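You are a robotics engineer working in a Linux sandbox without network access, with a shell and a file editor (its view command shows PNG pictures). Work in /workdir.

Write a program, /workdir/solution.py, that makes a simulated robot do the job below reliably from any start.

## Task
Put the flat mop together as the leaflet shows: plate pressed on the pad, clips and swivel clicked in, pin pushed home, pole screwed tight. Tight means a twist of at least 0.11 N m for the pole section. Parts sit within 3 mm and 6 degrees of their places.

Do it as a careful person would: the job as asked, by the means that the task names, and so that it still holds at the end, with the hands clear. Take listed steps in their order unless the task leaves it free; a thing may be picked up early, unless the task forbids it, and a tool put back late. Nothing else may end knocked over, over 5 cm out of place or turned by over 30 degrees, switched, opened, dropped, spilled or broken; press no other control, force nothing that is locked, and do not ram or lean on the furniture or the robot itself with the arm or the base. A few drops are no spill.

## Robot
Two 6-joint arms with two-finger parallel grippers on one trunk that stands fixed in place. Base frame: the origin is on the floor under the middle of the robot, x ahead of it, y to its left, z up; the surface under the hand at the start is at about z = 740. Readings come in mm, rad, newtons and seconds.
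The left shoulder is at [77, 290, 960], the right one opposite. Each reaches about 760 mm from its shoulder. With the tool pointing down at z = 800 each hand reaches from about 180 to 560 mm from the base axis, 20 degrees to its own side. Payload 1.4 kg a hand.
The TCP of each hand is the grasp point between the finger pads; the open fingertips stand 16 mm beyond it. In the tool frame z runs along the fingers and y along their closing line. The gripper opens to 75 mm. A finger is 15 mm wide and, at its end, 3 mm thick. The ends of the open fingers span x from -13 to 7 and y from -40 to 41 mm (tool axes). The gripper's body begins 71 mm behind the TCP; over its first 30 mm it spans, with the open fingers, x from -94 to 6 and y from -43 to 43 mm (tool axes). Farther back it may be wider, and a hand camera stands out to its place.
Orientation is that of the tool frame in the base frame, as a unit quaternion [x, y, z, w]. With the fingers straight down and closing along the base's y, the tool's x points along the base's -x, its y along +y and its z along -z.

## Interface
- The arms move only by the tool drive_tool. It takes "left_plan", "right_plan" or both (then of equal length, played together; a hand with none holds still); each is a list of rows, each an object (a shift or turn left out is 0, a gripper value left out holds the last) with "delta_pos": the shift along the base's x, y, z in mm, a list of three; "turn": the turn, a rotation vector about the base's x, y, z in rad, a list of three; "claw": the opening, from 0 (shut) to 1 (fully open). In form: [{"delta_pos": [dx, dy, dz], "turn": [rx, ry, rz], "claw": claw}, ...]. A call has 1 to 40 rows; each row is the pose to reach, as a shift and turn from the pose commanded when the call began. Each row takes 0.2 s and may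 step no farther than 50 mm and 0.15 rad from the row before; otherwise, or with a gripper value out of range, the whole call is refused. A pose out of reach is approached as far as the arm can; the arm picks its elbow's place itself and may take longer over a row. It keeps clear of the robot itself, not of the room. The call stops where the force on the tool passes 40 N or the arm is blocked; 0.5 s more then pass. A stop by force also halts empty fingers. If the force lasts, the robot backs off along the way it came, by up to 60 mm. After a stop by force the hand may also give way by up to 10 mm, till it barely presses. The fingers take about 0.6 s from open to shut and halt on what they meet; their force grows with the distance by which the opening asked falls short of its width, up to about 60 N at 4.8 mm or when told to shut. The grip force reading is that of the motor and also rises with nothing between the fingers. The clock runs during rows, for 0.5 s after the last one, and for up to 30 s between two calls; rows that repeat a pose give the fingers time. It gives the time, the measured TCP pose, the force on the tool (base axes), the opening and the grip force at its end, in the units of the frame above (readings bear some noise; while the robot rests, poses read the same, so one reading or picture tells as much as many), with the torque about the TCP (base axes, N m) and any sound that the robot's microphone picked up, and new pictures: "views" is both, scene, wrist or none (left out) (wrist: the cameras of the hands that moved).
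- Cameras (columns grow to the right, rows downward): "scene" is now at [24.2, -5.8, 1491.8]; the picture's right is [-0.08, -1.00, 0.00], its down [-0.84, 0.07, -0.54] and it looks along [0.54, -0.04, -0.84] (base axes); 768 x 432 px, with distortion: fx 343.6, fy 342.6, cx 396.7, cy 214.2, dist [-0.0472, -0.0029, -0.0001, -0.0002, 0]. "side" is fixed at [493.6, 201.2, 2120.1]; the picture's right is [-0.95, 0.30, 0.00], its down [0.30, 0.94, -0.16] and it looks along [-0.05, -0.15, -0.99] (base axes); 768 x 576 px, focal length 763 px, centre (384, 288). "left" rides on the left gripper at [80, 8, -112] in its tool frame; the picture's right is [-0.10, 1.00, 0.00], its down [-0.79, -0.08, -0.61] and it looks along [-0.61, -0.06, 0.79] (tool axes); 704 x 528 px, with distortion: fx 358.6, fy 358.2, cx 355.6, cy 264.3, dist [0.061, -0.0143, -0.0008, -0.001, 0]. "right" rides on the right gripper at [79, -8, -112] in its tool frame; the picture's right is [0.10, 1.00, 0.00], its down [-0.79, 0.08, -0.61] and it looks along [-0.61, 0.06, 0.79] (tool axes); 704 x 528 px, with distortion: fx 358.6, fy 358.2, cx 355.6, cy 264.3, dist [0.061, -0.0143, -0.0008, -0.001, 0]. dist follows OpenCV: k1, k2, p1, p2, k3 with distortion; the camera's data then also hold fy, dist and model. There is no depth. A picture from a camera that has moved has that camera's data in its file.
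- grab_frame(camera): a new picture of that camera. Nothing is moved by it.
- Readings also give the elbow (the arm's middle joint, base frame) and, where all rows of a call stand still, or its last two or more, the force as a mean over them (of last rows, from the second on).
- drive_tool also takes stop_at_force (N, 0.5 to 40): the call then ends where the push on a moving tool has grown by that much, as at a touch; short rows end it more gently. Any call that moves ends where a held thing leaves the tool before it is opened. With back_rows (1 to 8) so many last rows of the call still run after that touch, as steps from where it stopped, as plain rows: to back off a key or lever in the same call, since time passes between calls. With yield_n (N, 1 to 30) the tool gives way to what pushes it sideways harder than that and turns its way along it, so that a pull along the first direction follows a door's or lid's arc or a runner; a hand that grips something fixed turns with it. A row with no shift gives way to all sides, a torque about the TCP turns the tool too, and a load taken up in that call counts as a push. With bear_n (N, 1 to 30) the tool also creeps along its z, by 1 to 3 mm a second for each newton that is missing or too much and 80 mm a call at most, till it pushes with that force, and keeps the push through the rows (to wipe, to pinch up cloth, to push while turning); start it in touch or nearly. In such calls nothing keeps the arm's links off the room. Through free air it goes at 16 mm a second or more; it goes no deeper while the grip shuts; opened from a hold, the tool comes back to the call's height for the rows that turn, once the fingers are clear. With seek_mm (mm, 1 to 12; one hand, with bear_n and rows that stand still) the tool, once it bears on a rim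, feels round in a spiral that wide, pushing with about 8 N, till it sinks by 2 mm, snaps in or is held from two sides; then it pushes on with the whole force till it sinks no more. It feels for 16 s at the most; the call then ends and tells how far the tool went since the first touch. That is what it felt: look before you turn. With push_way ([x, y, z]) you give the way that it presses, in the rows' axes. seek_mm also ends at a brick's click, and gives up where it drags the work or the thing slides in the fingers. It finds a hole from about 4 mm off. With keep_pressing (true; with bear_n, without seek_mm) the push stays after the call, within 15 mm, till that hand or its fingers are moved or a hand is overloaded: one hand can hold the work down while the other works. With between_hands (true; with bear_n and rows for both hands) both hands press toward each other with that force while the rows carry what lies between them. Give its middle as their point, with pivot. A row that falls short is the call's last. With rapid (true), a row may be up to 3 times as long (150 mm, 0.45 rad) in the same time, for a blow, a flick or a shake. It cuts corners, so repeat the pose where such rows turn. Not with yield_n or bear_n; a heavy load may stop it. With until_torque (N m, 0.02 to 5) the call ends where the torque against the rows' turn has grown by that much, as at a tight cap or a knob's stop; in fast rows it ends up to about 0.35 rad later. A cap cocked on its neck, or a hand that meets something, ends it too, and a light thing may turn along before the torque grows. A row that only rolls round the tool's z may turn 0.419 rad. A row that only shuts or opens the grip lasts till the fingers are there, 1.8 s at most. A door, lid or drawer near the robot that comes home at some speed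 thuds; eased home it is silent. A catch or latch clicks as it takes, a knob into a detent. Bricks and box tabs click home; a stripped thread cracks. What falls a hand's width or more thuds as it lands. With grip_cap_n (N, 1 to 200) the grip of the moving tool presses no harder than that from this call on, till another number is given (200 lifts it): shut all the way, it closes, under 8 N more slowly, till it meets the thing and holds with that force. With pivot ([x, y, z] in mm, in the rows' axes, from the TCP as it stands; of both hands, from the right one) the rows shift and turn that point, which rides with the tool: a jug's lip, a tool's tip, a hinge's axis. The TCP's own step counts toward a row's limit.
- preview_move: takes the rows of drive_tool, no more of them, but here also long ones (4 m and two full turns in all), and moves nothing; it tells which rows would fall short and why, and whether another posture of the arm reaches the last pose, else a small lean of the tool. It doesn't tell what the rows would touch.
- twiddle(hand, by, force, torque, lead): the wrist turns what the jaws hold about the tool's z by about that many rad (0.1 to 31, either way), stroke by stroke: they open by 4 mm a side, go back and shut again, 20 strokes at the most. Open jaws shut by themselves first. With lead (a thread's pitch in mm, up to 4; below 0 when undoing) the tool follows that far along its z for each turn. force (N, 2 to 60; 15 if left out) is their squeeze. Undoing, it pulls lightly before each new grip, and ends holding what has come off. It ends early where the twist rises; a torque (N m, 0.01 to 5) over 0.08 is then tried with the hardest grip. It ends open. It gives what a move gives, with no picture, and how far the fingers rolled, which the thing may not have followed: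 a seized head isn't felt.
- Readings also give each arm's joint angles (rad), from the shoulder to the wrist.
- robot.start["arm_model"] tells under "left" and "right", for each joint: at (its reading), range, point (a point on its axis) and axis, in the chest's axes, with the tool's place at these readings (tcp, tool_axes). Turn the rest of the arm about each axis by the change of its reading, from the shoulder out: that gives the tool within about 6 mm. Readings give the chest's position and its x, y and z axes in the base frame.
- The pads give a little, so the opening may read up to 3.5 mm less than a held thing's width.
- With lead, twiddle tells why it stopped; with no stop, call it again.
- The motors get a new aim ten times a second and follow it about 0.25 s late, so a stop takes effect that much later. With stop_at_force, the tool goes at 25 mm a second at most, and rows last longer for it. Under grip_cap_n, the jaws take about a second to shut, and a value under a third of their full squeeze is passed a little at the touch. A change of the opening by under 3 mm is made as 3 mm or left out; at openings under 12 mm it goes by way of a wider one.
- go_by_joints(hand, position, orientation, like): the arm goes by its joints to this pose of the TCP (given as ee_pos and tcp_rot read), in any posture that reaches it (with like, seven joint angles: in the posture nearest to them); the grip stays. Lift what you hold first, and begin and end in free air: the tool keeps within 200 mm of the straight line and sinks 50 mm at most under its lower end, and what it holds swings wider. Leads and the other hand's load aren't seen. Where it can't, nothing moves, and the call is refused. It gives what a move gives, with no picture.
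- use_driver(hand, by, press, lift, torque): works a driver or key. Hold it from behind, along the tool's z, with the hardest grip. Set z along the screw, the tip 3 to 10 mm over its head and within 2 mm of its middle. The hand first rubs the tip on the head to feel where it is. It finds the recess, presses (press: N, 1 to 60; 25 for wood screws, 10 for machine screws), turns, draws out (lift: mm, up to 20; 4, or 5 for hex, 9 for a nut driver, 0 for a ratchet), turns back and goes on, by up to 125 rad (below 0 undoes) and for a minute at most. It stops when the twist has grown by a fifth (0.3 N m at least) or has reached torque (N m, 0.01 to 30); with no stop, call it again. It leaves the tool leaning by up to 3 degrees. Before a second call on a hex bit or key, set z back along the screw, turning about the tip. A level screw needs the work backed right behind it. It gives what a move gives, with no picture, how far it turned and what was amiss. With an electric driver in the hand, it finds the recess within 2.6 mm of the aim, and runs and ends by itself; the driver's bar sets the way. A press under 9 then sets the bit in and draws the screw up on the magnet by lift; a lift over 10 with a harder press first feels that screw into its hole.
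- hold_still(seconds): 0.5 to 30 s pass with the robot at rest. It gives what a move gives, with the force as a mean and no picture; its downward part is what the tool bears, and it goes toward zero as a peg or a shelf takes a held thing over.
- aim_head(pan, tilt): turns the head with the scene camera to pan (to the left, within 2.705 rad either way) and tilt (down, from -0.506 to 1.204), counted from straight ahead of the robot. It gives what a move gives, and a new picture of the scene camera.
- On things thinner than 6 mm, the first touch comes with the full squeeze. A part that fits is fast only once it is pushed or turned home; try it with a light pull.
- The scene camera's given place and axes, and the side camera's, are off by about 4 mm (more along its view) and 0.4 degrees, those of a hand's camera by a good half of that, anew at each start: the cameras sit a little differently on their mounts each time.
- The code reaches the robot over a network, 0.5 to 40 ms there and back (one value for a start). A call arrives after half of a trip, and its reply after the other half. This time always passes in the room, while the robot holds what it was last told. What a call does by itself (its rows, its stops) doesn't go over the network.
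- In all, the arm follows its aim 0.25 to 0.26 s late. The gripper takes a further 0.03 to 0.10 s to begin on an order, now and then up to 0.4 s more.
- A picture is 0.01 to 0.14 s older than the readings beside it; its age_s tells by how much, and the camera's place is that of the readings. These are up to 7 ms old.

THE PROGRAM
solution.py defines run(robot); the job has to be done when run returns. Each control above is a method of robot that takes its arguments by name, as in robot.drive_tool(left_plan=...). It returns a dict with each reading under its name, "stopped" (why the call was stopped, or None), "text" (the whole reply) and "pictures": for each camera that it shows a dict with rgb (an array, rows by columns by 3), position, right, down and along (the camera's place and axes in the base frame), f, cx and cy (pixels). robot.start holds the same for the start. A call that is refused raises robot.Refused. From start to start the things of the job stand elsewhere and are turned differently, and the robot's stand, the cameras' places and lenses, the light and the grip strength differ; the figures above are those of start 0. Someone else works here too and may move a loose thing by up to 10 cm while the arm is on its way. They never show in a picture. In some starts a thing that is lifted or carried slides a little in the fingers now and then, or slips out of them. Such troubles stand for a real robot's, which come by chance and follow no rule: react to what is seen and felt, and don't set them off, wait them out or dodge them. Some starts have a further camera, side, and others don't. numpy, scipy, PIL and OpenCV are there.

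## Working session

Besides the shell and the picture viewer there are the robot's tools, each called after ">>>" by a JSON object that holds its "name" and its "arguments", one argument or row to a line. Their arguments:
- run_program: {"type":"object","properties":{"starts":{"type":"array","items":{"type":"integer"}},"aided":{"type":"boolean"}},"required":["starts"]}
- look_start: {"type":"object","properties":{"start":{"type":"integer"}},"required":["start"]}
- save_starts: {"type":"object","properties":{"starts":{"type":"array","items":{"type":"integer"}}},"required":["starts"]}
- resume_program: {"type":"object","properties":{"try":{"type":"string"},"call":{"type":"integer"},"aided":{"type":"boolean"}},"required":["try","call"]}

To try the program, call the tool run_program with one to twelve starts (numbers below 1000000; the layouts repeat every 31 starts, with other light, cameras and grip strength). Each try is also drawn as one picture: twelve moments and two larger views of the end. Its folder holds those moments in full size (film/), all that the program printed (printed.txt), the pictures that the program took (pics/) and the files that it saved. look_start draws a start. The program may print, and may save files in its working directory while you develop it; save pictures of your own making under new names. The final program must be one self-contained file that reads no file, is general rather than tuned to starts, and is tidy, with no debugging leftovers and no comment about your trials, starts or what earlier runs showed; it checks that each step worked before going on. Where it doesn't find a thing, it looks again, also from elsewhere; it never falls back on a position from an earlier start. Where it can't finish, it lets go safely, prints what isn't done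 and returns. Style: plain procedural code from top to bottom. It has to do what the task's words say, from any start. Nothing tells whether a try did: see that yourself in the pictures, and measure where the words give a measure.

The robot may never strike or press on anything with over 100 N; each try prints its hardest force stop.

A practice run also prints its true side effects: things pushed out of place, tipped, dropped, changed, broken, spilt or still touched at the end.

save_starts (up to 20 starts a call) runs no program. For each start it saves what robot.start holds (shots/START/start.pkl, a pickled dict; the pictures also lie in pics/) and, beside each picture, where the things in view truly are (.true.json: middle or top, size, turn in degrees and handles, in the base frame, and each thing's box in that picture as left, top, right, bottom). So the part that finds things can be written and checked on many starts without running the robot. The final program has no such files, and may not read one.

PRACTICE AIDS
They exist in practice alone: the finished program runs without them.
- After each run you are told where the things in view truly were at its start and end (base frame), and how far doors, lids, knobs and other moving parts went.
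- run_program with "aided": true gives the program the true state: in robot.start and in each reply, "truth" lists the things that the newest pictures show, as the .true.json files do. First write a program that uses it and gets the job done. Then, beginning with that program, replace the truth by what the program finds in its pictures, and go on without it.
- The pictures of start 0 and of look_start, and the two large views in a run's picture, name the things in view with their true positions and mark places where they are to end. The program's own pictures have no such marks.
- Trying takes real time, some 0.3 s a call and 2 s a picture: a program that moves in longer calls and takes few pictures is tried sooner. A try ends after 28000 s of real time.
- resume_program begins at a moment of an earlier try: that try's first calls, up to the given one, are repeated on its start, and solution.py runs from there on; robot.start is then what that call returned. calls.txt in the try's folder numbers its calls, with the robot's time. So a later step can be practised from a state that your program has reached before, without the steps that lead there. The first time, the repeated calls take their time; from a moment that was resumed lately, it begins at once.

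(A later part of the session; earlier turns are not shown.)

View /workdir/v/b.png

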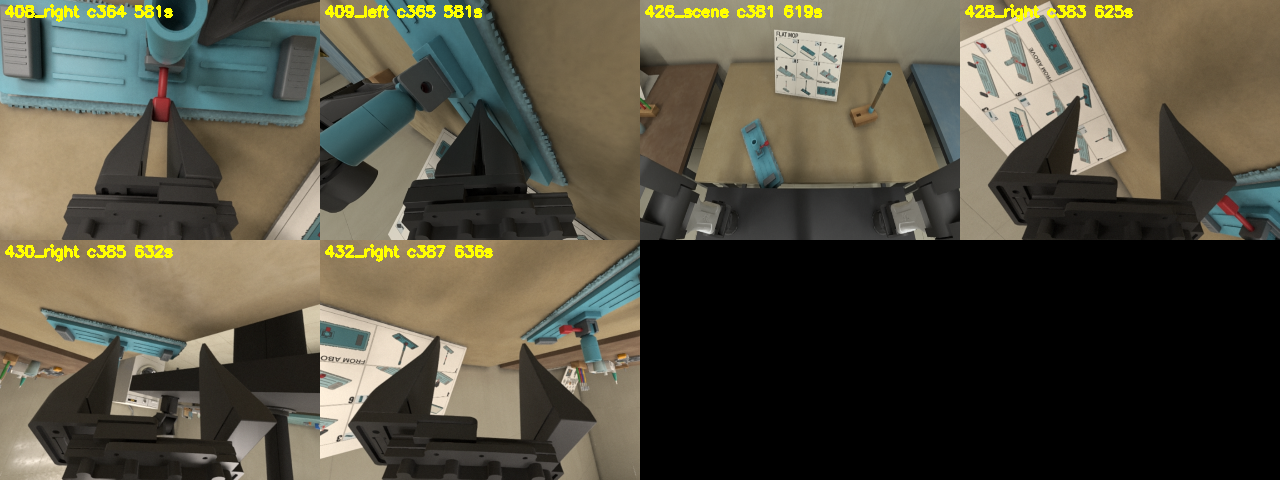

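View /workdir/v/a.png

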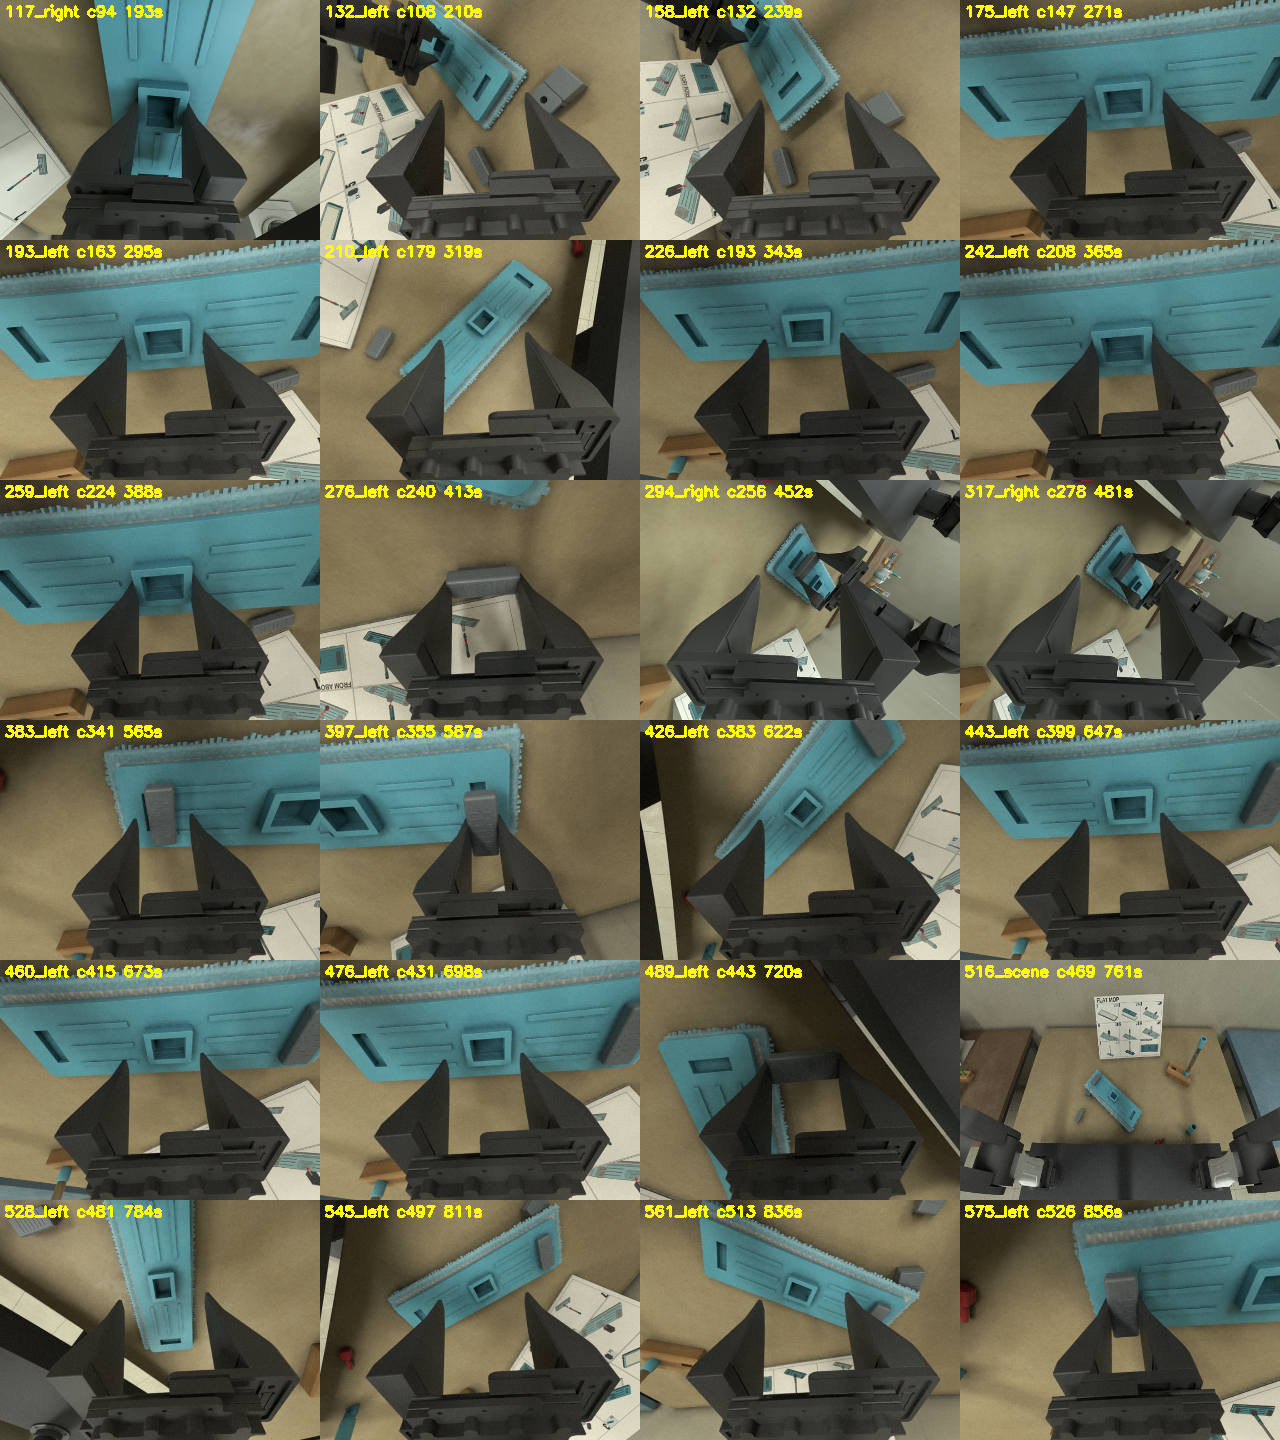

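```bash
cd /workdir && ls && wc -l src/*.py && cat src/j_steps.py | sed -n 1,330p
```

```text
__pycache__
b.sh
c1.py
c2.py
cal_0.pkl
cal_12.pkl
cal_5.pkl
cal_7.pkl
chk.py
dev.py
dry.py
e1.py
e100.py
e101.py
e102.py
e103.py
ed.py
ed1.py
ed10.py
ed11.py
ed12.py
ed2.py
ed3.py
ed4.py
ed5.py
ed6.py
ed7.py
ed8.py
ed9.py
final.py
final_v1.py
final_v2.py
g1.pkl
g1.py
g2.pkl
g2.py
g3.py
g4.pkl
g4.py
g5.py
geo.py
ins.py
k1.py
k2.py
k3.py
k4.py
lg.py
mk.sh
mock.py
mont.py
o1.txt
o2.txt
p.sh
pads.pkl
pics
pin.py
res.py
runs
s1.py
sheet.py
shots
solution.py
src
src_bak1
src_bak2
src_bak3
src_bak4
src_bak5
src_bak6
src_bak7
start0
t1.py
t10.py
t11.py
t12.py
t13.py
t14.py
t15.py
t16.py
t17.py
t18.py
t19.py
t2.py
t20.py
t21.py
t22.py
t23.py
t24.py
t25.py
t26.py
t27.py
t3.py
t30.py
t31.py
t32.py
t33.py
t34.py
t35.py
t36.py
t37.py
t38.py
t39.py
t4.py
t40.py
t41.py
t5.py
t50.py
t51.py
t52.py
t53.py
t54.py
t55.py
t56.py
t57.py
t58.py
t59.py
t6.py
t60.py
t61.py
t62.py
t63.py
t64.py
t7.py
t70.py
t71.py
t72.py
t8.py
t80.py
t81.py
t82.py
t83.py
t84.py
t85.py
t86.py
t87.py
t9.py
t90.py
t91.py
t92.py
t93.py
t94.py
t95.py
tab.py
u1.py
u2.py
u3.py
v
viz.py
   208 src/a_kin.py
   107 src/b_parts.py
    86 src/b_shapes.py
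   224 src/c_plan.py
   195 src/d_vision.py
    40 src/e1.py
    43 src/e2.py
    32 src/e3.py
    35 src/e4.py
    26 src/e5.py
    43 src/e6.py
    33 src/e7.py
    70 src/e8.py
    32 src/e9.py
   249 src/e_robot.py
   215 src/f_see.py
   307 src/g_find.py
   219 src/h_grasp.py
   228 src/i_handle.py
   929 src/j_steps.py
    11 src/m1.py
   140 src/old_kin.py
    16 src/r1.py
    22 src/r2.py
    19 src/r3.py
    99 src/x_dev.py
    21 src/x_dog.py
    71 src/x_log.py
  3720 total


# ---------------------------------------------------------------- putting a held part into its seat

FORK_SEAT = pose(None, (0, 0, 3.5))
SEATS = {"clip": [pose(None, (s * SLOT_AT, 0, PLATE_TOP - 7.3)) for s in (1, -1)], "fork": [FORK_SEAT],
         "socket": [shifted(FORK_SEAT, (HOLE_AT - 14) * UP)],
         "pin": [pose(spin(2, a)) @ pose(None, (0, -13, 3.5 + HOLE_AT)) for a in (0, math.pi)],
         "pole": [shifted(FORK_SEAT, (HOLE_AT + 70 - STUB) * UP)]}

# For each kind of part, in mm: how deep its seat is, how well it has to be lined up, how much may be left to go in the end,
# how far it may then be off the seat's line, and how far past the rim the pushes are aimed.
ENTRIES = {"clip": (8, 0.6, 5.5, 2.2, (9,)), "fork": (20.5, 0.6, 16.0, 2.2, (9, 22)), "socket": (26, 0.6, 3.0, 4.0, (9, 29, 34, 40)),
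           "pin": (32, 0.8, 35.0, 2.3, (6,)), "pole": (26, 1.2, 17.0, 14.0, (10, 20))}
GAP, HOVER = 4.5, 32.0


def lose_mop():
    S["upset"].add("plate")
    raise Trouble("the mop isn't where it was seen")


def watch(hand, point, name, toward, distance, slope, room=22):
    """Bring the other hand's camera to see a point where this hand works. Tells whether it could."""
    S["busy"] = {hand}
    for _ in range(2):
        q, _ = viewpoint(OTHER[hand], point, name, distance, slope=slope, room=room, toward=toward)
        if q is not None:
            travel(OTHER[hand], q, 75.0)
            S["busy"].add(OTHER[hand])
            return True
    park(OTHER[hand])
    return False


def dismiss(hand):
    """Send the hand that has looked on back to its side."""
    park(OTHER[hand])
    S["busy"].clear()


def onlooker_view(hand):
    """The other hand's view of the mop, or else the head's, brought into line with where the mop is thought to be."""
    view = dict(hand_view(OTHER[hand]) if OTHER[hand] in S["busy"] else head_view(), loose=belief(5, 1.2))
    fit([view], [body(mop_pieces(), S["at"]["plate"], belief(0.1, 0.01))], surroundings("plate", *S["seat"]), (24, 16, 10, 7, 5))
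    return view


def sight_seat(hand, seat, earlier=(), half_hidden=False):
    """Measure the held part against the mop, with the other hand's camera too if that is near. Gives the part's goal."""
    views, name = [hand_view(hand), *earlier], S["load"][hand][0]
    if OTHER[hand] in S["busy"]:
        views.append(onlooker_view(hand))
    lying = body(mop_pieces(), S["at"]["plate"], belief((2.5, 2.5, 2), (0.4, 0.4, 0.7)))
    for again in (False, True):
        held, mop = fit([dict(view) for view in views], [held_body(hand), lying], surroundings(name, "plate", *S["seat"]), (14, 10, 7, 5, 3, 2, 2))
        if again or name == "pole" or not doubtful(held, S["at"][name], 0.45):
            break
        note_grip(hand, fit_load(hand, views)["T"])
    note('seat', name, round(held['score'], 2), round(mop['score'], 2), D(twist(inv(mop['T'] @ seat) @ held['T'], np.eye(4))), truly('plate', kind_of(name).replace('pole', 'section')))
    if mop["score"] < 0.3 or (held["score"] < 0.25 and not half_hidden):
        raise Trouble(f"the {kind_of(name)} or the mop isn't where it should be")
    if held["score"] >= 0.25:
        note_grip(hand, held["T"])
    put("plate", mop["T"])
    return S["at"]["plate"] @ seat


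def short_of(name, goal):
    """How far a part still has to go into its seat, and how far it is off that line."""
    off, way = goal[:3, 3] - S["at"][name][:3, 3], way_in(name, goal)
    return off @ way, np.linalg.norm(off - (off @ way) * way)


def line_up(hand, target, gap, tolerance, bias):
    """Run up to a gap before a target, stroke after stroke, till the held part arrives in line. Gives the tool's pose and the bias."""
    name = S["load"][hand][0]
    T = tool_for(hand, shifted(target, -gap * way_in(name, target)))
    for k in range(10):
        lack = come_in(hand, T, way_in(name, target), 0, bias)
        note('stroke', k, (S['at'][name] - target)[:3, 3])
        if short_of(name, target)[1] < tolerance + 0.08 * k:
            break
        bias = bias + lack / min(k + (2.5 if bias.any() else 1.5), 3)
    return T, bias


def weave(hand, goal, force=3.5, sizes=((1.5, 3), (3, 6), (4.5, 9))):
    """Bear on what stops the held part and move it to and fro and round, wider and wider, till it sinks."""
    name, t = S["load"][hand][0], np.linspace(0, 2 * math.pi, 37)[:, None]
    way = way_in(name, goal)
    start = shifted(goal, -short_of(name, goal)[0] * way)
    across = goal[:3, 0] if name != "pin" else UP
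    for a, b in sizes:
        sway = start[:3, 3] + a * np.sin(2 * t) * across + b * np.sin(3 * t) * np.cross(across, way)
        q, ok = joints_for(hand, tool_for(hand, pose(spin(2, 0.07 * np.sin(t[:, 0]) * way[2]) @ start[:3, :3], sway)), 0.0)
        if not ok.all() or short_of(name, start)[0] < -3:
            break
        lead = give(hand, q[0], force * way) + 0.8 * FRICTION * np.sign(np.diff(q, axis=0))
        send({hand: (np.vstack([timed(hand, q[:1] + lead[0], 9.0), q[2:] + lead[1:]]), None)})
        note('weave', b, (S['at'][name] - goal)[:3, 3], S['force'][hand])


def insert(hand, seat, goal, aim=sight_seat):
    """Bring the held part into its seat without force: measure, line up before the rim, go on, and see that it went in."""
    name, bias = S["load"][hand][0], np.zeros(6)
    depth, tolerance, most_left, most_aside, pushes = ENTRIES[kind_of(name)]
    way, across = way_in(name, goal), tool(hand)[:3, 1]
    for number in range(10):
        come_in(hand, tool_for(hand, shifted(goal, -(depth + 10) * way)), way, 0, bias)
        check_grip(hand)
        if number == 1 and OTHER[hand] not in S["busy"]:
            watch(hand, goal[:3, 3] - depth * way, name, across * np.sign(across @ (0.5, SIDE[hand], 0)), (160, 220), (22, 40), 30)
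        target = shifted(aim(hand, seat), np.cross(way, S["rng"].normal(0, min(1.0, 0.3 * max(0, number - 1)), 3)))
        T, bias = line_up(hand, target, depth + GAP, tolerance, bias)
        for start, end in zip((-GAP, *pushes), pushes):
            come_in(hand, T, way, GAP + end, bias, GAP + start)
            note('went on', (S['at'][name] - target)[:3, 3])
            goal = sight_seat(hand, seat)
            if name not in ("pin", "pole") and short_of(name, goal)[0] > max(most_left, depth - end + 5.5):
                weave(hand, goal)
                goal = sight_seat(hand, seat)
            left, aside = short_of(name, goal)
            if not 1 < left < depth - 2.5:
                break
        note('insert', name, number, round(left, 1), round(aside, 1), S['force'][hand])
        if left < most_left and aside < most_aside:
            return goal
    raise Trouble(f"the {kind_of(name)} doesn't go into its place")


def bring(name, seats, short=0.0):
    """Fetch a part and carry it to before one of its seats, wherever the mop then lies. Gives the hand and the seat."""
    if name in S["upset"]:
        inspect(name)
    if name == "pole" or support_at(apply(S["at"][name], middle_of(name)), name) == TABLE:
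        lay_ready(ACROSS if kind_of(name) == "clip" else END_ON, 15 if name == "pole" else 4)
    seats, depth = [T for seat in seats for T in twins(name, seat)], ENTRIES[kind_of(name)][0] + POLE_SLIDE * (name == "pole")

    def goals():
        return [shifted(T, -short * way_in(name, T)) for T in S["at"]["plate"] @ seats]

    hand, goal = fetch(name, goals, depth + 30 - short)
    seat = seats[np.abs(np.array(goals()) - goal).sum((1, 2)).argmin()]
    found = True
    for _ in range(3):
        goal = S["at"]["plate"] @ seat
        carry(hand, shifted(goal, -(depth + 20) * way_in(name, goal)))
        if (name == "pole" or not found) and watch(hand, apply(goal, 35 * UP), name, SIDE[hand] * EY, (200, 260), (25, 45), 35):
            found = spot_plate(hand_view(OTHER[hand]))
        else:
            found = spot_plate(hand_view(hand))
        put(name, tool(hand) @ S["load"][hand][1])
        if found and np.linalg.norm((S["at"]["plate"] @ seat - goal)[:3, 3]) < 8:
            return hand, seat
    lose_mop()


def leave_in(hand, seat):
    """Let go of a part that now sits on the mop."""
    S["seat"][S["load"][hand][0]] = seat
    settle_mop(2, 0.5)
    let_go(hand)


def mop_views(name, point, distance, slope):
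    """Views of a point (in the plate's frame) from the resting mop's two ends, brought into line with the plate."""
    lines, views = [], []
    for side in (1, -1, 0):
        toward = side * S["at"]["plate"][:3, 0] + 0.4 * EX
        view = len(views) < 2 and close_view(name, apply(S["at"]["plate"], point), distance, slope, lines, toward)
        result = view and spot_plate(view)
        if result:
            views.append(dict(view, T=inv(result["T"]) @ view["T"]))
    if not views:
        lose_mop()
    return [dict(view, T=S["at"]["plate"] @ view["T"]) for view in views]


def look_in_seat(name, point, slides=()):
    """Measure from two sides how a part sits on the mop, if need be also from where it may have slid to.

    Gives its twist off its seat in the plate's axes, or None.
    """
    seat = S["seat"][name]
    views = [dict(view, loose=belief(1, 0.2)) for view in mop_views(name, apply(seat, point), (170, 230), (22, 45))]
    plate, best = S["at"]["plate"], None
    for start in [seat] + [shifted(seat, shift) for shift in slides]:
        bodies = [body([(form_of(name), np.eye(4))], plate @ start, belief(5, 4)), body(mop_pieces(name), plate, belief(0.1, 0.02))]
        part = fit([dict(view) for view in views], bodies, surroundings("plate", *S["seat"]), (14, 10, 7, 5, 3, 2, 2))[0]
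        note('in seat', name, len(views), round(part['score'], 2), round(part['count']), round(part['evidence'], 1), D(twist(inv(plate) @ part['T'], seat)), truly('plate', kind_of(name).replace('pole', 'section')))
        best = part if best is None or part["evidence"] > best["evidence"] else best
        if best["score"] > 0.6:
            break
    return twist(inv(plate) @ best["T"], seat) if best["score"] > 0.35 else None


def unseat(name, steps):
    """A part has turned out not to be in its seat: it is a loose thing again, and these steps are to be done anew."""
    del S["seat"][name]
    S["upset"].add(name)
    S["done"] -= set(steps)
    raise Trouble(f"the {kind_of(name)} isn't in its place")


# ---------------------------------------------------------------- holding the mop down with shut fingertips

HOLD, BRACE, PULL = 30.0, 13.0, 12.0


def tips_on(R, points):
    """The tool's poses, turned like this, in which its shut fingertips touch a level top at these points."""
    return pose(R, points - R @ (1, 0, 15) + UP * (5.6 * np.abs(R[..., 2, :1]) + 2.8 * np.abs(R[..., 2, 1:2])))


def shows(hand, T, point):
    """Whether a hand's camera has a point in sight past its shut fingers, for an array of tool poses."""
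    seen = (inv(T @ S["mount"][hand]) @ np.r_[point, 1])[:, :3]
    across, down = seen[:, 0] / np.maximum(seen[:, 2], 1), seen[:, 1] / np.maximum(seen[:, 2], 1)
    return (np.abs(across) < 0.75) & (np.abs(down) < 0.55) & ((down < -0.15) | (np.abs(across) > 0.25 + 0.3 * down))


def find_hold(hand, name, tips, worth, force, sweep, point):
    """The best tool pose that bears on a part at one of these points and keeps clear of the other arm's commands, or None."""
    turns = S["rng"].uniform((-math.pi, 0.25, -math.pi), (math.pi, 0.95, math.pi), (len(tips), 3)).T
    R = spin(2, turns[0]) @ spin(1, turns[1]) @ spin(2, turns[2]) @ TOOL_DOWN
    T = tips_on(R, tips + np.einsum("nij,nj->ni", R, np.sign(R[:, 2]) * (5.6, 2.8, 0)) * (1, 1, 0))
    q, ok = joints_for(hand, T, 0.1)
    above, ok_above = joints_for(hand, shifted(T, 25 * UP), 0.05)
    T, q, above, worth = (a[ok & ok_above] for a in (T, q, above, worth))
    if not len(T):
        return None
    share = bearable(hand, q, force)
    leant = q + share[:, None] * (tip_slopes(hand, q) @ force) / STIFFNESS / 1000
    merit = share * worth + 2 * shows(hand, T, point) - 99 * ((leant < Q_LOW) | (leant > Q_HIGH)).any(1)
    for best in np.array_split(np.argsort(-merit), len(T) // 300 + 1):
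        for postures, skip, least in ((q, (name,), 2), (q, ("plate",), 10), (above, (), 10), (q, (), -2)):
            best = best[clearance(hand, postures[best], 0.0, None, skip, TABLE - 5, True) > least] if len(best) else best
        for postures, theirs in itertools.product((leant, q, above), sweep):
            best = best[arm_gaps(hand, *arm_balls(hand, postures[best], hand_balls(hand, 0.0)), theirs) > 10] if len(best) else best
        if len(best):
            note('hold', name, merit[best[0]], share[best[0]], apply(inv(S['at']['plate']) @ T[best[0]], 15 * UP), np.degrees(q[best[0]]).round())
            return T[best[0]]
    return None


def plate_hold(hand, sweep, point, force):
    """A hold on the plate's top, as near to its middle as may be."""
    tips = S["rng"].uniform((-105, -28, PLATE_TOP), (105, 28, PLATE_TOP), (60000, 3))
    tips = tips[np.abs(tips[:, 0]) > 35]
    return find_hold(hand, "plate", apply(S["at"]["plate"], tips), HOLD * (1 - np.abs(tips[:, 0]) / 175), force, sweep, point)


def pad_hold(hand, sweep):
    """A hold on the pad's border where it shows beside the plate, near the plate's middle."""
    points = S["rng"].uniform((-130, 53, PAD_TOP), (130, 54.5, PAD_TOP), (160000, 3))
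    tips = apply(S["seat"]["pad"], points * (1, -1, 1) ** np.arange(len(points))[:, None])
    room = np.abs(tips[:, 1]) - 47.5
    worth = HOLD * (1 - np.abs(tips[:, 0]) / 175) + 1.5 * np.minimum(room, 9)
    some = np.flatnonzero((room > 4.5) & (np.abs(tips[:, 0]) < 90))[:40000]
    return find_hold(hand, "pad", apply(S["at"]["plate"], tips[some]), worth[some], -HOLD * UP, sweep, S["at"]["plate"][:3, 3])


def hold_down(hand, T):
    """Set the shut fingers on the mop at a hold. Gives the pose in which they touch it."""
    if T is None:
        raise Trouble("no room to hold the mop down")
    S["busy"].update(HANDS)
    set_grip(hand, 0.0)
    travel(hand, posture(hand, shifted(T, 25 * UP)))
    bias, plate = come_in(hand, shifted(T, 6 * UP), -UP), S["at"]["plate"]
    seen = fit([hand_view(hand)], [body(mop_pieces(), plate, belief(2, 0.4))], surroundings("plate", *S["seat"]))[0]
    note('holder sees', round(seen['score'], 2), round(seen['count']), D(twist(seen['T'] @ inv(plate) @ T, T)))
    come_in(hand, seen["T"] @ inv(plate) @ T if seen["score"] > 0.5 and seen["count"] > 40 else T, -UP, 5.0, bias / 1.5)
    rest = tool(hand)
    press((hand, rest, -10 * UP))
    return rest


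def lift_off(hand, rest):
    press((hand, rest, 0 * UP), ramp=6)
    get_clear(hand, [35 * UP, 20 * UP])


# ---------------------------------------------------------------- the steps of the leaflet


def prepare():
    """Find the table and the things on it, and learn the arms' errors."""
    if not any(parked(hand) for hand in HANDS):
        clear_the_view()
    for pan in (0.0, 0.5, -0.5):
        call("aim_head", pan=pan, tilt=1.0)
        view = head_view()
        if not pan:
            find_table(view)
        survey(view, [name for name in THINGS if name not in S["at"]])
        note('survey', {name: T[:2, 3].round().tolist() for name, T in S['at'].items()})
        if "plate" in S["at"]:
            break
    else:
        hunt("plate")
    if pan:
        call("aim_head", pan=0.0, tilt=1.0)
    plate_may_have_moved(2.0, 0.5)
    for hand in HANDS:
        calibrate(hand)
    for name in PARTS:
        if name not in S["at"]:
            hunt(name)


def clear_off(name, room):
    """Move the small parts aside that lie on the plate or the pad or right beside it."""
    for part in SMALL_PARTS:
        points = apply(inv(S["at"][name]), apply(S["at"][part], form_of(part)["core"]))
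        if (np.abs(points[:, :2]) < np.add(corners_of(name).max(0)[:2], room)).all(1).any():
            move_aside(part)


def pad_views(hand, pad):
    """Views of the held plate over the pad, from both sides of the end that the other hand can get at."""
    end, views = pad[:3, 0] * np.sign(pad[1, 0] * SIDE[OTHER[hand]]), []
    for side in (-0.8, 0.8):
        if watch(hand, pad[:3, 3] + 125 * end + 15 * UP, "plate", side * EX - end, (220, 300), (35, 55), 30) or (side > 0 and not views):
            views.append(dict(onlooker_view(hand), loose=belief(4, 0.6)))
    return views


def fit_pad(hand, views, lying):
```

```bash
cd /workdir && cat src/j_steps.py | sed -n 330,640p
```

```text
def fit_pad(hand, views, lying):
    """Fit the held plate and the pad that lies under it."""
    pad = body([(FORMS["pad"], np.eye(4))], lying, belief((4, 4, 1.5), (0.3, 0.3, 1.5)))
    plate, pad = fit([dict(view) for view in views], [held_body(hand), pad], surroundings("plate", "pad"), (16, 12, 9, 7, 5, 3, 2, 2))
    note('pad', len(views), round(plate['score'], 2), round(pad['score'], 2), round(pad['count']), D(twist(plate['T'], nearest_twin('plate', shifted(pad['T'], 9 * UP), plate['T']))), truly('pad', 'plate'))
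    return plate, pad


def sight_pad(hand, views):
    """Measure the held plate against the pad under it. Gives the plate's goal."""
    plate, pad = fit_pad(hand, views, S["at"]["pad"])
    if plate["score"] < 0.35 or pad["score"] < 0.3:
        raise Trouble("the plate or the pad isn't where it should be")
    note_grip(hand, plate["T"])
    put("pad", pad["T"])
    return nearest_twin("plate", shifted(pad["T"], PAD_TOP * UP), plate["T"])


def pad_hangs_on(hand, views, lying):
    """Tell whether the pad has come up with the plate or still lies where it did."""
    if fit_pad(hand, views, lying)[1]["score"] > 0.4:
        return False
    bodies = [held_body(hand), body([(FRINGE, np.eye(4))], S["at"]["pad"], belief((4, 4, 1), (0.5, 0.5, 1.5)))]
    fringe = fit([dict(view) for view in views], bodies, surroundings("plate", "pad"), (14, 10, 7, 7, 7))[1]
    note('hangs', round(fringe['score'], 2), round(fringe['count']), D(twist(fringe['T'], S['at']['pad'])))
    if fringe["score"] < 0.15:
        unseat("pad", ())
    return True


def land_plate(hand, goal, onlooker):
    """Line the plate up over the pad, as a camera that has stood still sees it, and bring it down till it just touches."""
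    bias, still = np.zeros(6), onlooker.get("hand") == OTHER[hand] and OTHER[hand] in S["busy"]
    for gap in (9.0, GAP, GAP, GAP, GAP, GAP):
        T, bias = line_up(hand, goal, gap, 0.55 if gap == GAP else 1.2, bias)
        check_grip(hand)
        prior = belief((3, 3, 0.5), (0.15, 0.15, 0.3))
        seen = still and fit_one(dict(hand_view(OTHER[hand]), T=onlooker["T"]), FORMS["plate"], S["at"]["plate"], prior, surroundings("plate"))
        note('landing', gap, seen and (round(seen['score'], 2), D(twist(seen['T'], S['at']['plate'])), D(twist(seen['T'], goal))), truly('pad', 'plate'))
        if seen and seen["score"] > 0.6:
            note_grip(hand, seen["T"])
        elif doubtful(fit_load(hand, [hand_view(hand)]), S["at"]["plate"], 0.3):
            check_load(hand)
        left, aside = short_of("plate", goal)
        if gap == GAP and aside < 0.9 and left < GAP + 2:
            break
    come_in(hand, T, -UP, left + 1, bias, 0)
    note('went on', left, (S['at']['plate'] - goal)[:3, 3])


def press_plate(hand, force, helped):
    """Press the held plate on the pad, if need be with the other hand's fingertips as well, and lift it again."""
    T, S["seat"]["pad"] = tool(hand), pose(None, -PAD_TOP * UP)
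    hold = plate_hold(OTHER[hand], [leaning(hand, T, -f * UP) for f in (0, force)], T[:3, 3], -HOLD * UP) if helped else None
    if hold is None:
        press((hand, T, -force * UP), ramp=6)
    else:
        press((hand, T, -10 * UP), ramp=6)
        rest = hold_down(OTHER[hand], hold)
        press((hand, T, -force * UP), (OTHER[hand], rest, -HOLD * UP), ramp=6)
        lift_off(OTHER[hand], rest)
        dismiss(hand)
    press((hand, T, 0 * UP), ramp=8)
    slide(hand, shifted(T, 20 * UP), free=False)


def stick_pad(hand, goal):
    """Set the held plate on the pad and press it, till the pad comes up with it."""
    carry(hand, shifted(goal, HOVER * UP))
    for number, force in enumerate((28, 32, 36, 36, None)):
        come_in(hand, tool_for(hand, shifted(goal, HOVER * UP)), -UP)
        check_load(hand)
        views = pad_views(hand, goal)
        views.insert(0, hand_view(hand))
        if "pad" in S["seat"]:
            if pad_hangs_on(hand, views, shifted(goal, -PAD_TOP * UP)):
                return dismiss(hand)
            del S["seat"]["pad"]
            put("pad", shifted(goal, -PAD_TOP * UP))
        if force:
            goal = sight_pad(hand, views)
            land_plate(hand, goal, views[-1])
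            press_plate(hand, force, number > 0)
    raise Trouble("the pad doesn't stick to the plate")


def measure_pad():
    """Measure by its fringe how the pad lies under the resting plate. Tells whether it lies as it should."""
    views = mop_views("pad", S["seat"]["pad"][:3, 3] / 2, (280, 330), (62, 88))
    plate = S["at"]["plate"]
    T, prior = plate @ level(S["seat"]["pad"], -PAD_TOP), belief((8, 8, 0.2), (0.05, 0.05, 3), plate[:3, :3])
    starts = [T] + [nudged(T, d) for d in S["rng"].multivariate_normal(np.zeros(6), np.linalg.inv(prior), 8)]
    fits = [fit(views, [body([(FRINGE, np.eye(4))], T, prior, start)], surroundings("pad"), (20, 14, 10, 7, 7, 7))[0] for start in starts]
    best = max(fits, key=lambda result: result["count"])
    S["seat"]["pad"] = nearest_twin("pad", inv(plate) @ best["T"], np.eye(4))
    put("plate", plate)
    note('fringe', len(views), round(best['score'], 2), round(best['count']), D(twist(S['seat']['pad'], np.eye(4))), truly('pad', 'plate'))
    if best["score"] < 0.15:
        unseat("pad", ())
    return np.linalg.norm(S["seat"]["pad"][:2, 3]) < 2.5 and abs(heading(S["seat"]["pad"])) < 0.07


def plate_goals():
    return twins("plate", shifted(level(S["at"]["pad"], TABLE), PAD_TOP * UP))


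def take_plate():
    """Pick the plate up; if it has fallen on the pad, the pad may come along. Gives the hand and the plate's goal."""
    if "pad" not in S["seat"]:
        clear_off("plate", 8)
        clear_off("pad", 12)
    if "plate" in S["upset"]:
        inspect("plate")
    if plate_height() == TABLE and not glance("pad"):
        inspect("plate")
        if S["at"]["plate"][2, 3] > TABLE + 5:
            put("pad", S["at"]["plate"] @ pose(None, -PAD_TOP * UP))
        else:
            inspect("pad")
    if plate_height() > TABLE:
        S["seat"].setdefault("pad", inv(S["at"]["plate"]) @ S["at"]["pad"])
        measure_pad()
        if not plate_lies_flat():
            lay_ready(ACROSS, 4)
    return fetch("plate", plate_goals)


def pull_sweep(hand, T):
    """The commands that a hand may get while it pulls the plate up by its side, at this tool pose."""
    twists = [np.cross(side * S["at"]["plate"][:3, 1], PULL * UP) for side in (-0.055, 0.055)]
    return [posture(hand, T), posture(hand, shifted(T, 25 * UP))] + [leaning(hand, T, PULL * UP, twist_) for twist_ in twists]


def peel_plate():
    """Pull the plate off the pad, which the other hand holds down. Gives the hand and the plate's goal."""
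    grasps, here, onward = GRASPS["plate"], pick_costs("plate")[0], goal_costs("plate", plate_goals(), STANDOFF)
    costs = [(cost + S["rng"].random(), hand, k) for hand in HANDS for k, cost in enumerate(here[hand] + onward[hand][0])
             if np.isfinite(cost) and grasps["width"][k] < 45]
    for _, hand, grasp in sorted(costs)[:8]:
        if pad_hold(OTHER[hand], pull_sweep(hand, S["at"]["plate"] @ grasps["T"][grasp])) is not None:
            break
    else:
        lay_ready(END_ON, 1)
        raise Trouble("no room to pull the plate off the pad")
    if not take_hold(hand, "plate", grasp):
        lose_mop()
    check_load(hand)
    T, plate = tool(hand), S["at"]["plate"]
    goal = nearest_twin("plate", plate_goals()[0], plate)
    rest = hold_down(OTHER[hand], pad_hold(OTHER[hand], pull_sweep(hand, T)))
    arm = apply(inv(plate) @ rest, 15 * UP)[1] * plate[:3, 1] / 1000
    for force in range(0, 25, 3):
        press((hand, T, force * UP, np.cross(arm, force * UP)), (OTHER[hand], rest, -min(HOLD, 10 + 1.5 * force) * UP))
        note('pull', force, S['force'][hand], S['force'][OTHER[hand]], D(twist(tool(hand), T)), S['sounds'][-2:], truly('pad', 'plate'))
        if tool(hand)[2, 3] > T[2, 3] + 7:
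            break
    press((hand, shifted(T, np.clip(tool(hand)[2, 3] - T[2, 3], 0, 20) * UP), 0 * UP), ramp=8)
    lift_off(OTHER[hand], rest)
    dismiss(hand)
    return hand, goal


def lay_plate():
    """Press the plate on the pad and lay the two down; if they are then askew, pull them apart and do it again."""
    hand, goal = take_plate()
    for _ in range(4):
        stick_pad(hand, goal)
        lay_ready(ACROSS, 4)
        if measure_pad():
            return
        hand, goal = peel_plate()
    raise Trouble("the plate doesn't sit right on the pad")


def bench_cost(places, bench):
    """How awkward it is for the next steps to have the mop lie at these places."""
    turn = wrap(np.arctan2(places[:, 1, 0], places[:, 0, 0]) - heading(bench), math.pi)
    return (np.linalg.norm((places[:, :2, 3] - bench[:2, 3]) / (50, 55), axis=1) ** 2 + (turn / (0.13 if bench is END_ON else 0.3)) ** 2
            + 0.6 * mop_room_cost(places, ("plate", "pad")))


def lay_ready(bench, slack):
    """Set the mop down as near to a pose as there is room for, unless it lies well enough."""
    places = np.array([pose(spin(2, a + half) @ bench[:3, :3], bench[:3, 3] + (x, y, 0)) for x in range(-45, 136, 15)
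                       for y in range(-140, 101, 20) for a in (-0.3, -0.15, 0, 0.15, 0.3, 0.6) for half in (0, math.pi)])
    for _ in range(3):
        cost, hand = bench_cost(places, bench), holder_of("plate")
        if hand is None:
            inspect("plate")
            well = plate_lies_flat() and bench_cost(S["at"]["plate"][None], bench)[0] <= cost.min() + slack
            if well or not any(wanted.any() for wanted in pick_costs("plate")[1].values()):
                return
            hand, _ = fetch("plate", lambda: twins("plate", places[cost.argmin()]))
        cost += 0.2 * np.abs(wrap(np.arctan2(places[:, 1, 0], places[:, 0, 0]) - heading(S["at"]["plate"])))
        T = tool_for(hand, places)
        for poses in (T, shifted(T, 25 * UP), shifted(T, -STANDOFF * T[:, :3, 2])):
            cost[~joints_for(hand, poses, 0.07)[1]] = np.inf
        note('bench', places[cost.argmin()][:3, 3], np.degrees(heading(places[cost.argmin()])), cost.min())
        set_down(hand, places[cost.argmin()] if np.isfinite(cost.min()) else level(S["at"]["plate"], plate_height()))


def clicked():
    heard = re.findall("snap|click|pop", " ".join(S["sounds"]))
    return bool(heard) and heard[-1] != "pop"


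def push_till_click(hand):
    """Push down harder and harder, and at last rocking, till there is a click. Tells whether there was."""
    T = tool(hand)
    for force, rock in ((6, 0), (11, 0), (15, 0), (19, 0), (24, 0), (29, 0), (29, 0.2), (29, -0.2), (34, 0)):
        if not clicked():
            press((hand, T, -force * UP, rock * T[:3, 1]))
            note('press', force, S['force'][hand], S['sounds'])
    press((hand, T, -2 * UP), ramp=6)
    return clicked()


def click_in(name):
    """Push a clip or the fork into its seat till it clicks. A clip that won't is pressed on its top with the fingertips."""
    taken = [seat[:3, 3] for seat in S["seat"].values()]
    hand, seat = bring(name, [T for T in SEATS[kind_of(name)] if all(np.linalg.norm(T[:3, 3] - p) > 1 for p in taken)])
    S["sounds"].clear()
    insert(hand, seat, S["at"]["plate"] @ seat)
    dismiss(hand)
    if not push_till_click(hand) and name == "fork":
        raise Trouble("the fork doesn't click")
    leave_in(hand, seat)
    if not clicked() and name != "fork":
        set_grip(hand, 0.0)
        come_in(hand, tips_on(tool(hand)[:3, :3], apply(S["at"][name], 23 * UP)), -UP, 4.0)
        push_till_click(hand)
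        slide(hand, shifted(tool(hand), 35 * UP), free=False)
    if not clicked():
        unseat(name, ())


def socket_sits():
    off = look_in_seat("socket", 45 * UP)
    return off is not None and np.linalg.norm(off[:3] + np.cross(off[3:], 55 * UP)) < 5.5 and np.linalg.norm(off[3:5]) < 0.15


def check_socket():
    if not socket_sits():
        unseat("socket", ("socket set in the fork",))


def set_socket():
    """Stand the socket in the fork, unless it has slipped into it already."""
    before = S["at"]["socket"]
    if "socket" in S["upset"] and np.linalg.norm((before - S["at"]["plate"])[:2, 3]) < 60:
        S["seat"]["socket"] = SEATS["socket"][0]
        put("plate", S["at"]["plate"])
        if socket_sits():
            return S["upset"].discard("socket")
        del S["seat"]["socket"]
        put("socket", before)
    hand, seat = bring("socket", SEATS["socket"])
    insert(hand, seat, S["at"]["plate"] @ seat)
    dismiss(hand)
    leave_in(hand, seat)
    check_socket()


def refit_load(hand, views, angles, slides):
    """Fit a held part that may have turned between the fingers and slid along its own axis. Tells how well it is met."""
    name, tips, fits = S["load"][hand][0], apply(tool(hand), 7 * UP), []
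    for angle, slid in itertools.product(angles, slides):
        T = turned(shifted(S["at"][name], -slid * S["at"][name][:3, 2]), math.radians(angle) * tool(hand)[:3, 1], tips)
        prior = about(tips - T[:3, 3], belief((1.5, 1.5, 1.5 + 0.2 * max(slides)), 5, T[:3, :3]))
        result = fit([dict(view) for view in views], [body([(form_of(name), np.eye(4))], T, prior)], surroundings(name),
                     (20, 14, 10, 7, 5, 3, 2, 2))[0]
        fits.append(dict(result, merit=result["evidence"] - result["count"] * (0.003 * abs(angle) + 0.0015 * slid)))
    best = max(fits, key=lambda result: result["merit"])
    note('refit', name, len(views), round(best['score'], 2), round(best['count']), D(twist(best['T'], S['at'][name])), truly('section', 'pin'))
    if best["score"] > 0.4:
        note_grip(hand, best["T"])
    return best["score"]


def sight_pin(hand, seat):
    """Measure the held pin against the mop, with the other hand's camera from the side."""
    goal = sight_seat(hand, seat)
    across = S["at"]["plate"][:3, 0]
    if watch(hand, apply(S["at"]["pin"], 20 * EY), "pin", across * np.sign(across @ (0.5, SIDE[hand], 0)), (150, 210), (15, 40), 30):
        refit_load(hand, [hand_view(hand), dict(onlooker_view(hand), loose=belief(1.5, 0.4))], range(-12, 13, 6), (0,))
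        goal = sight_seat(hand, seat)
    return goal


def pin_seat():
    """The pin's seat on the side where it sticks, and how far it is from home."""
    seat = min(SEATS["pin"], key=lambda T: np.linalg.norm((T - S["seat"]["pin"])[:3, 3]))
    return seat, -(inv(seat) @ S["seat"]["pin"])[1, 3]


def measure_pin():
    seat, left = pin_seat()
    off = look_in_seat("pin", -12 * EY, np.outer(left - np.arange(0, 30, 5), seat[:3, 1]))
    if off is None or np.linalg.norm(np.cross(off[:3], EY)) > 6:
        unseat("pin", ())
    S["seat"]["pin"] = shifted(S["seat"]["pin"], off[1] * EY)
    put("plate", S["at"]["plate"])
    return pin_seat()[1]


def grasp_in_seat(name, opening):
    """Take hold of a part that sticks in the mop. Gives the hand."""
    costs = goal_costs(name, [S["at"][name]], 10)
    hand = min(HANDS, key=lambda hand: costs[hand][0].min())
    local = S["seat"][name] @ GRASPS[name]["T"][costs[hand][0].argmin()]
    if not np.isfinite(costs[hand][0].min()) or not approach(hand, "plate", local, opening):
```

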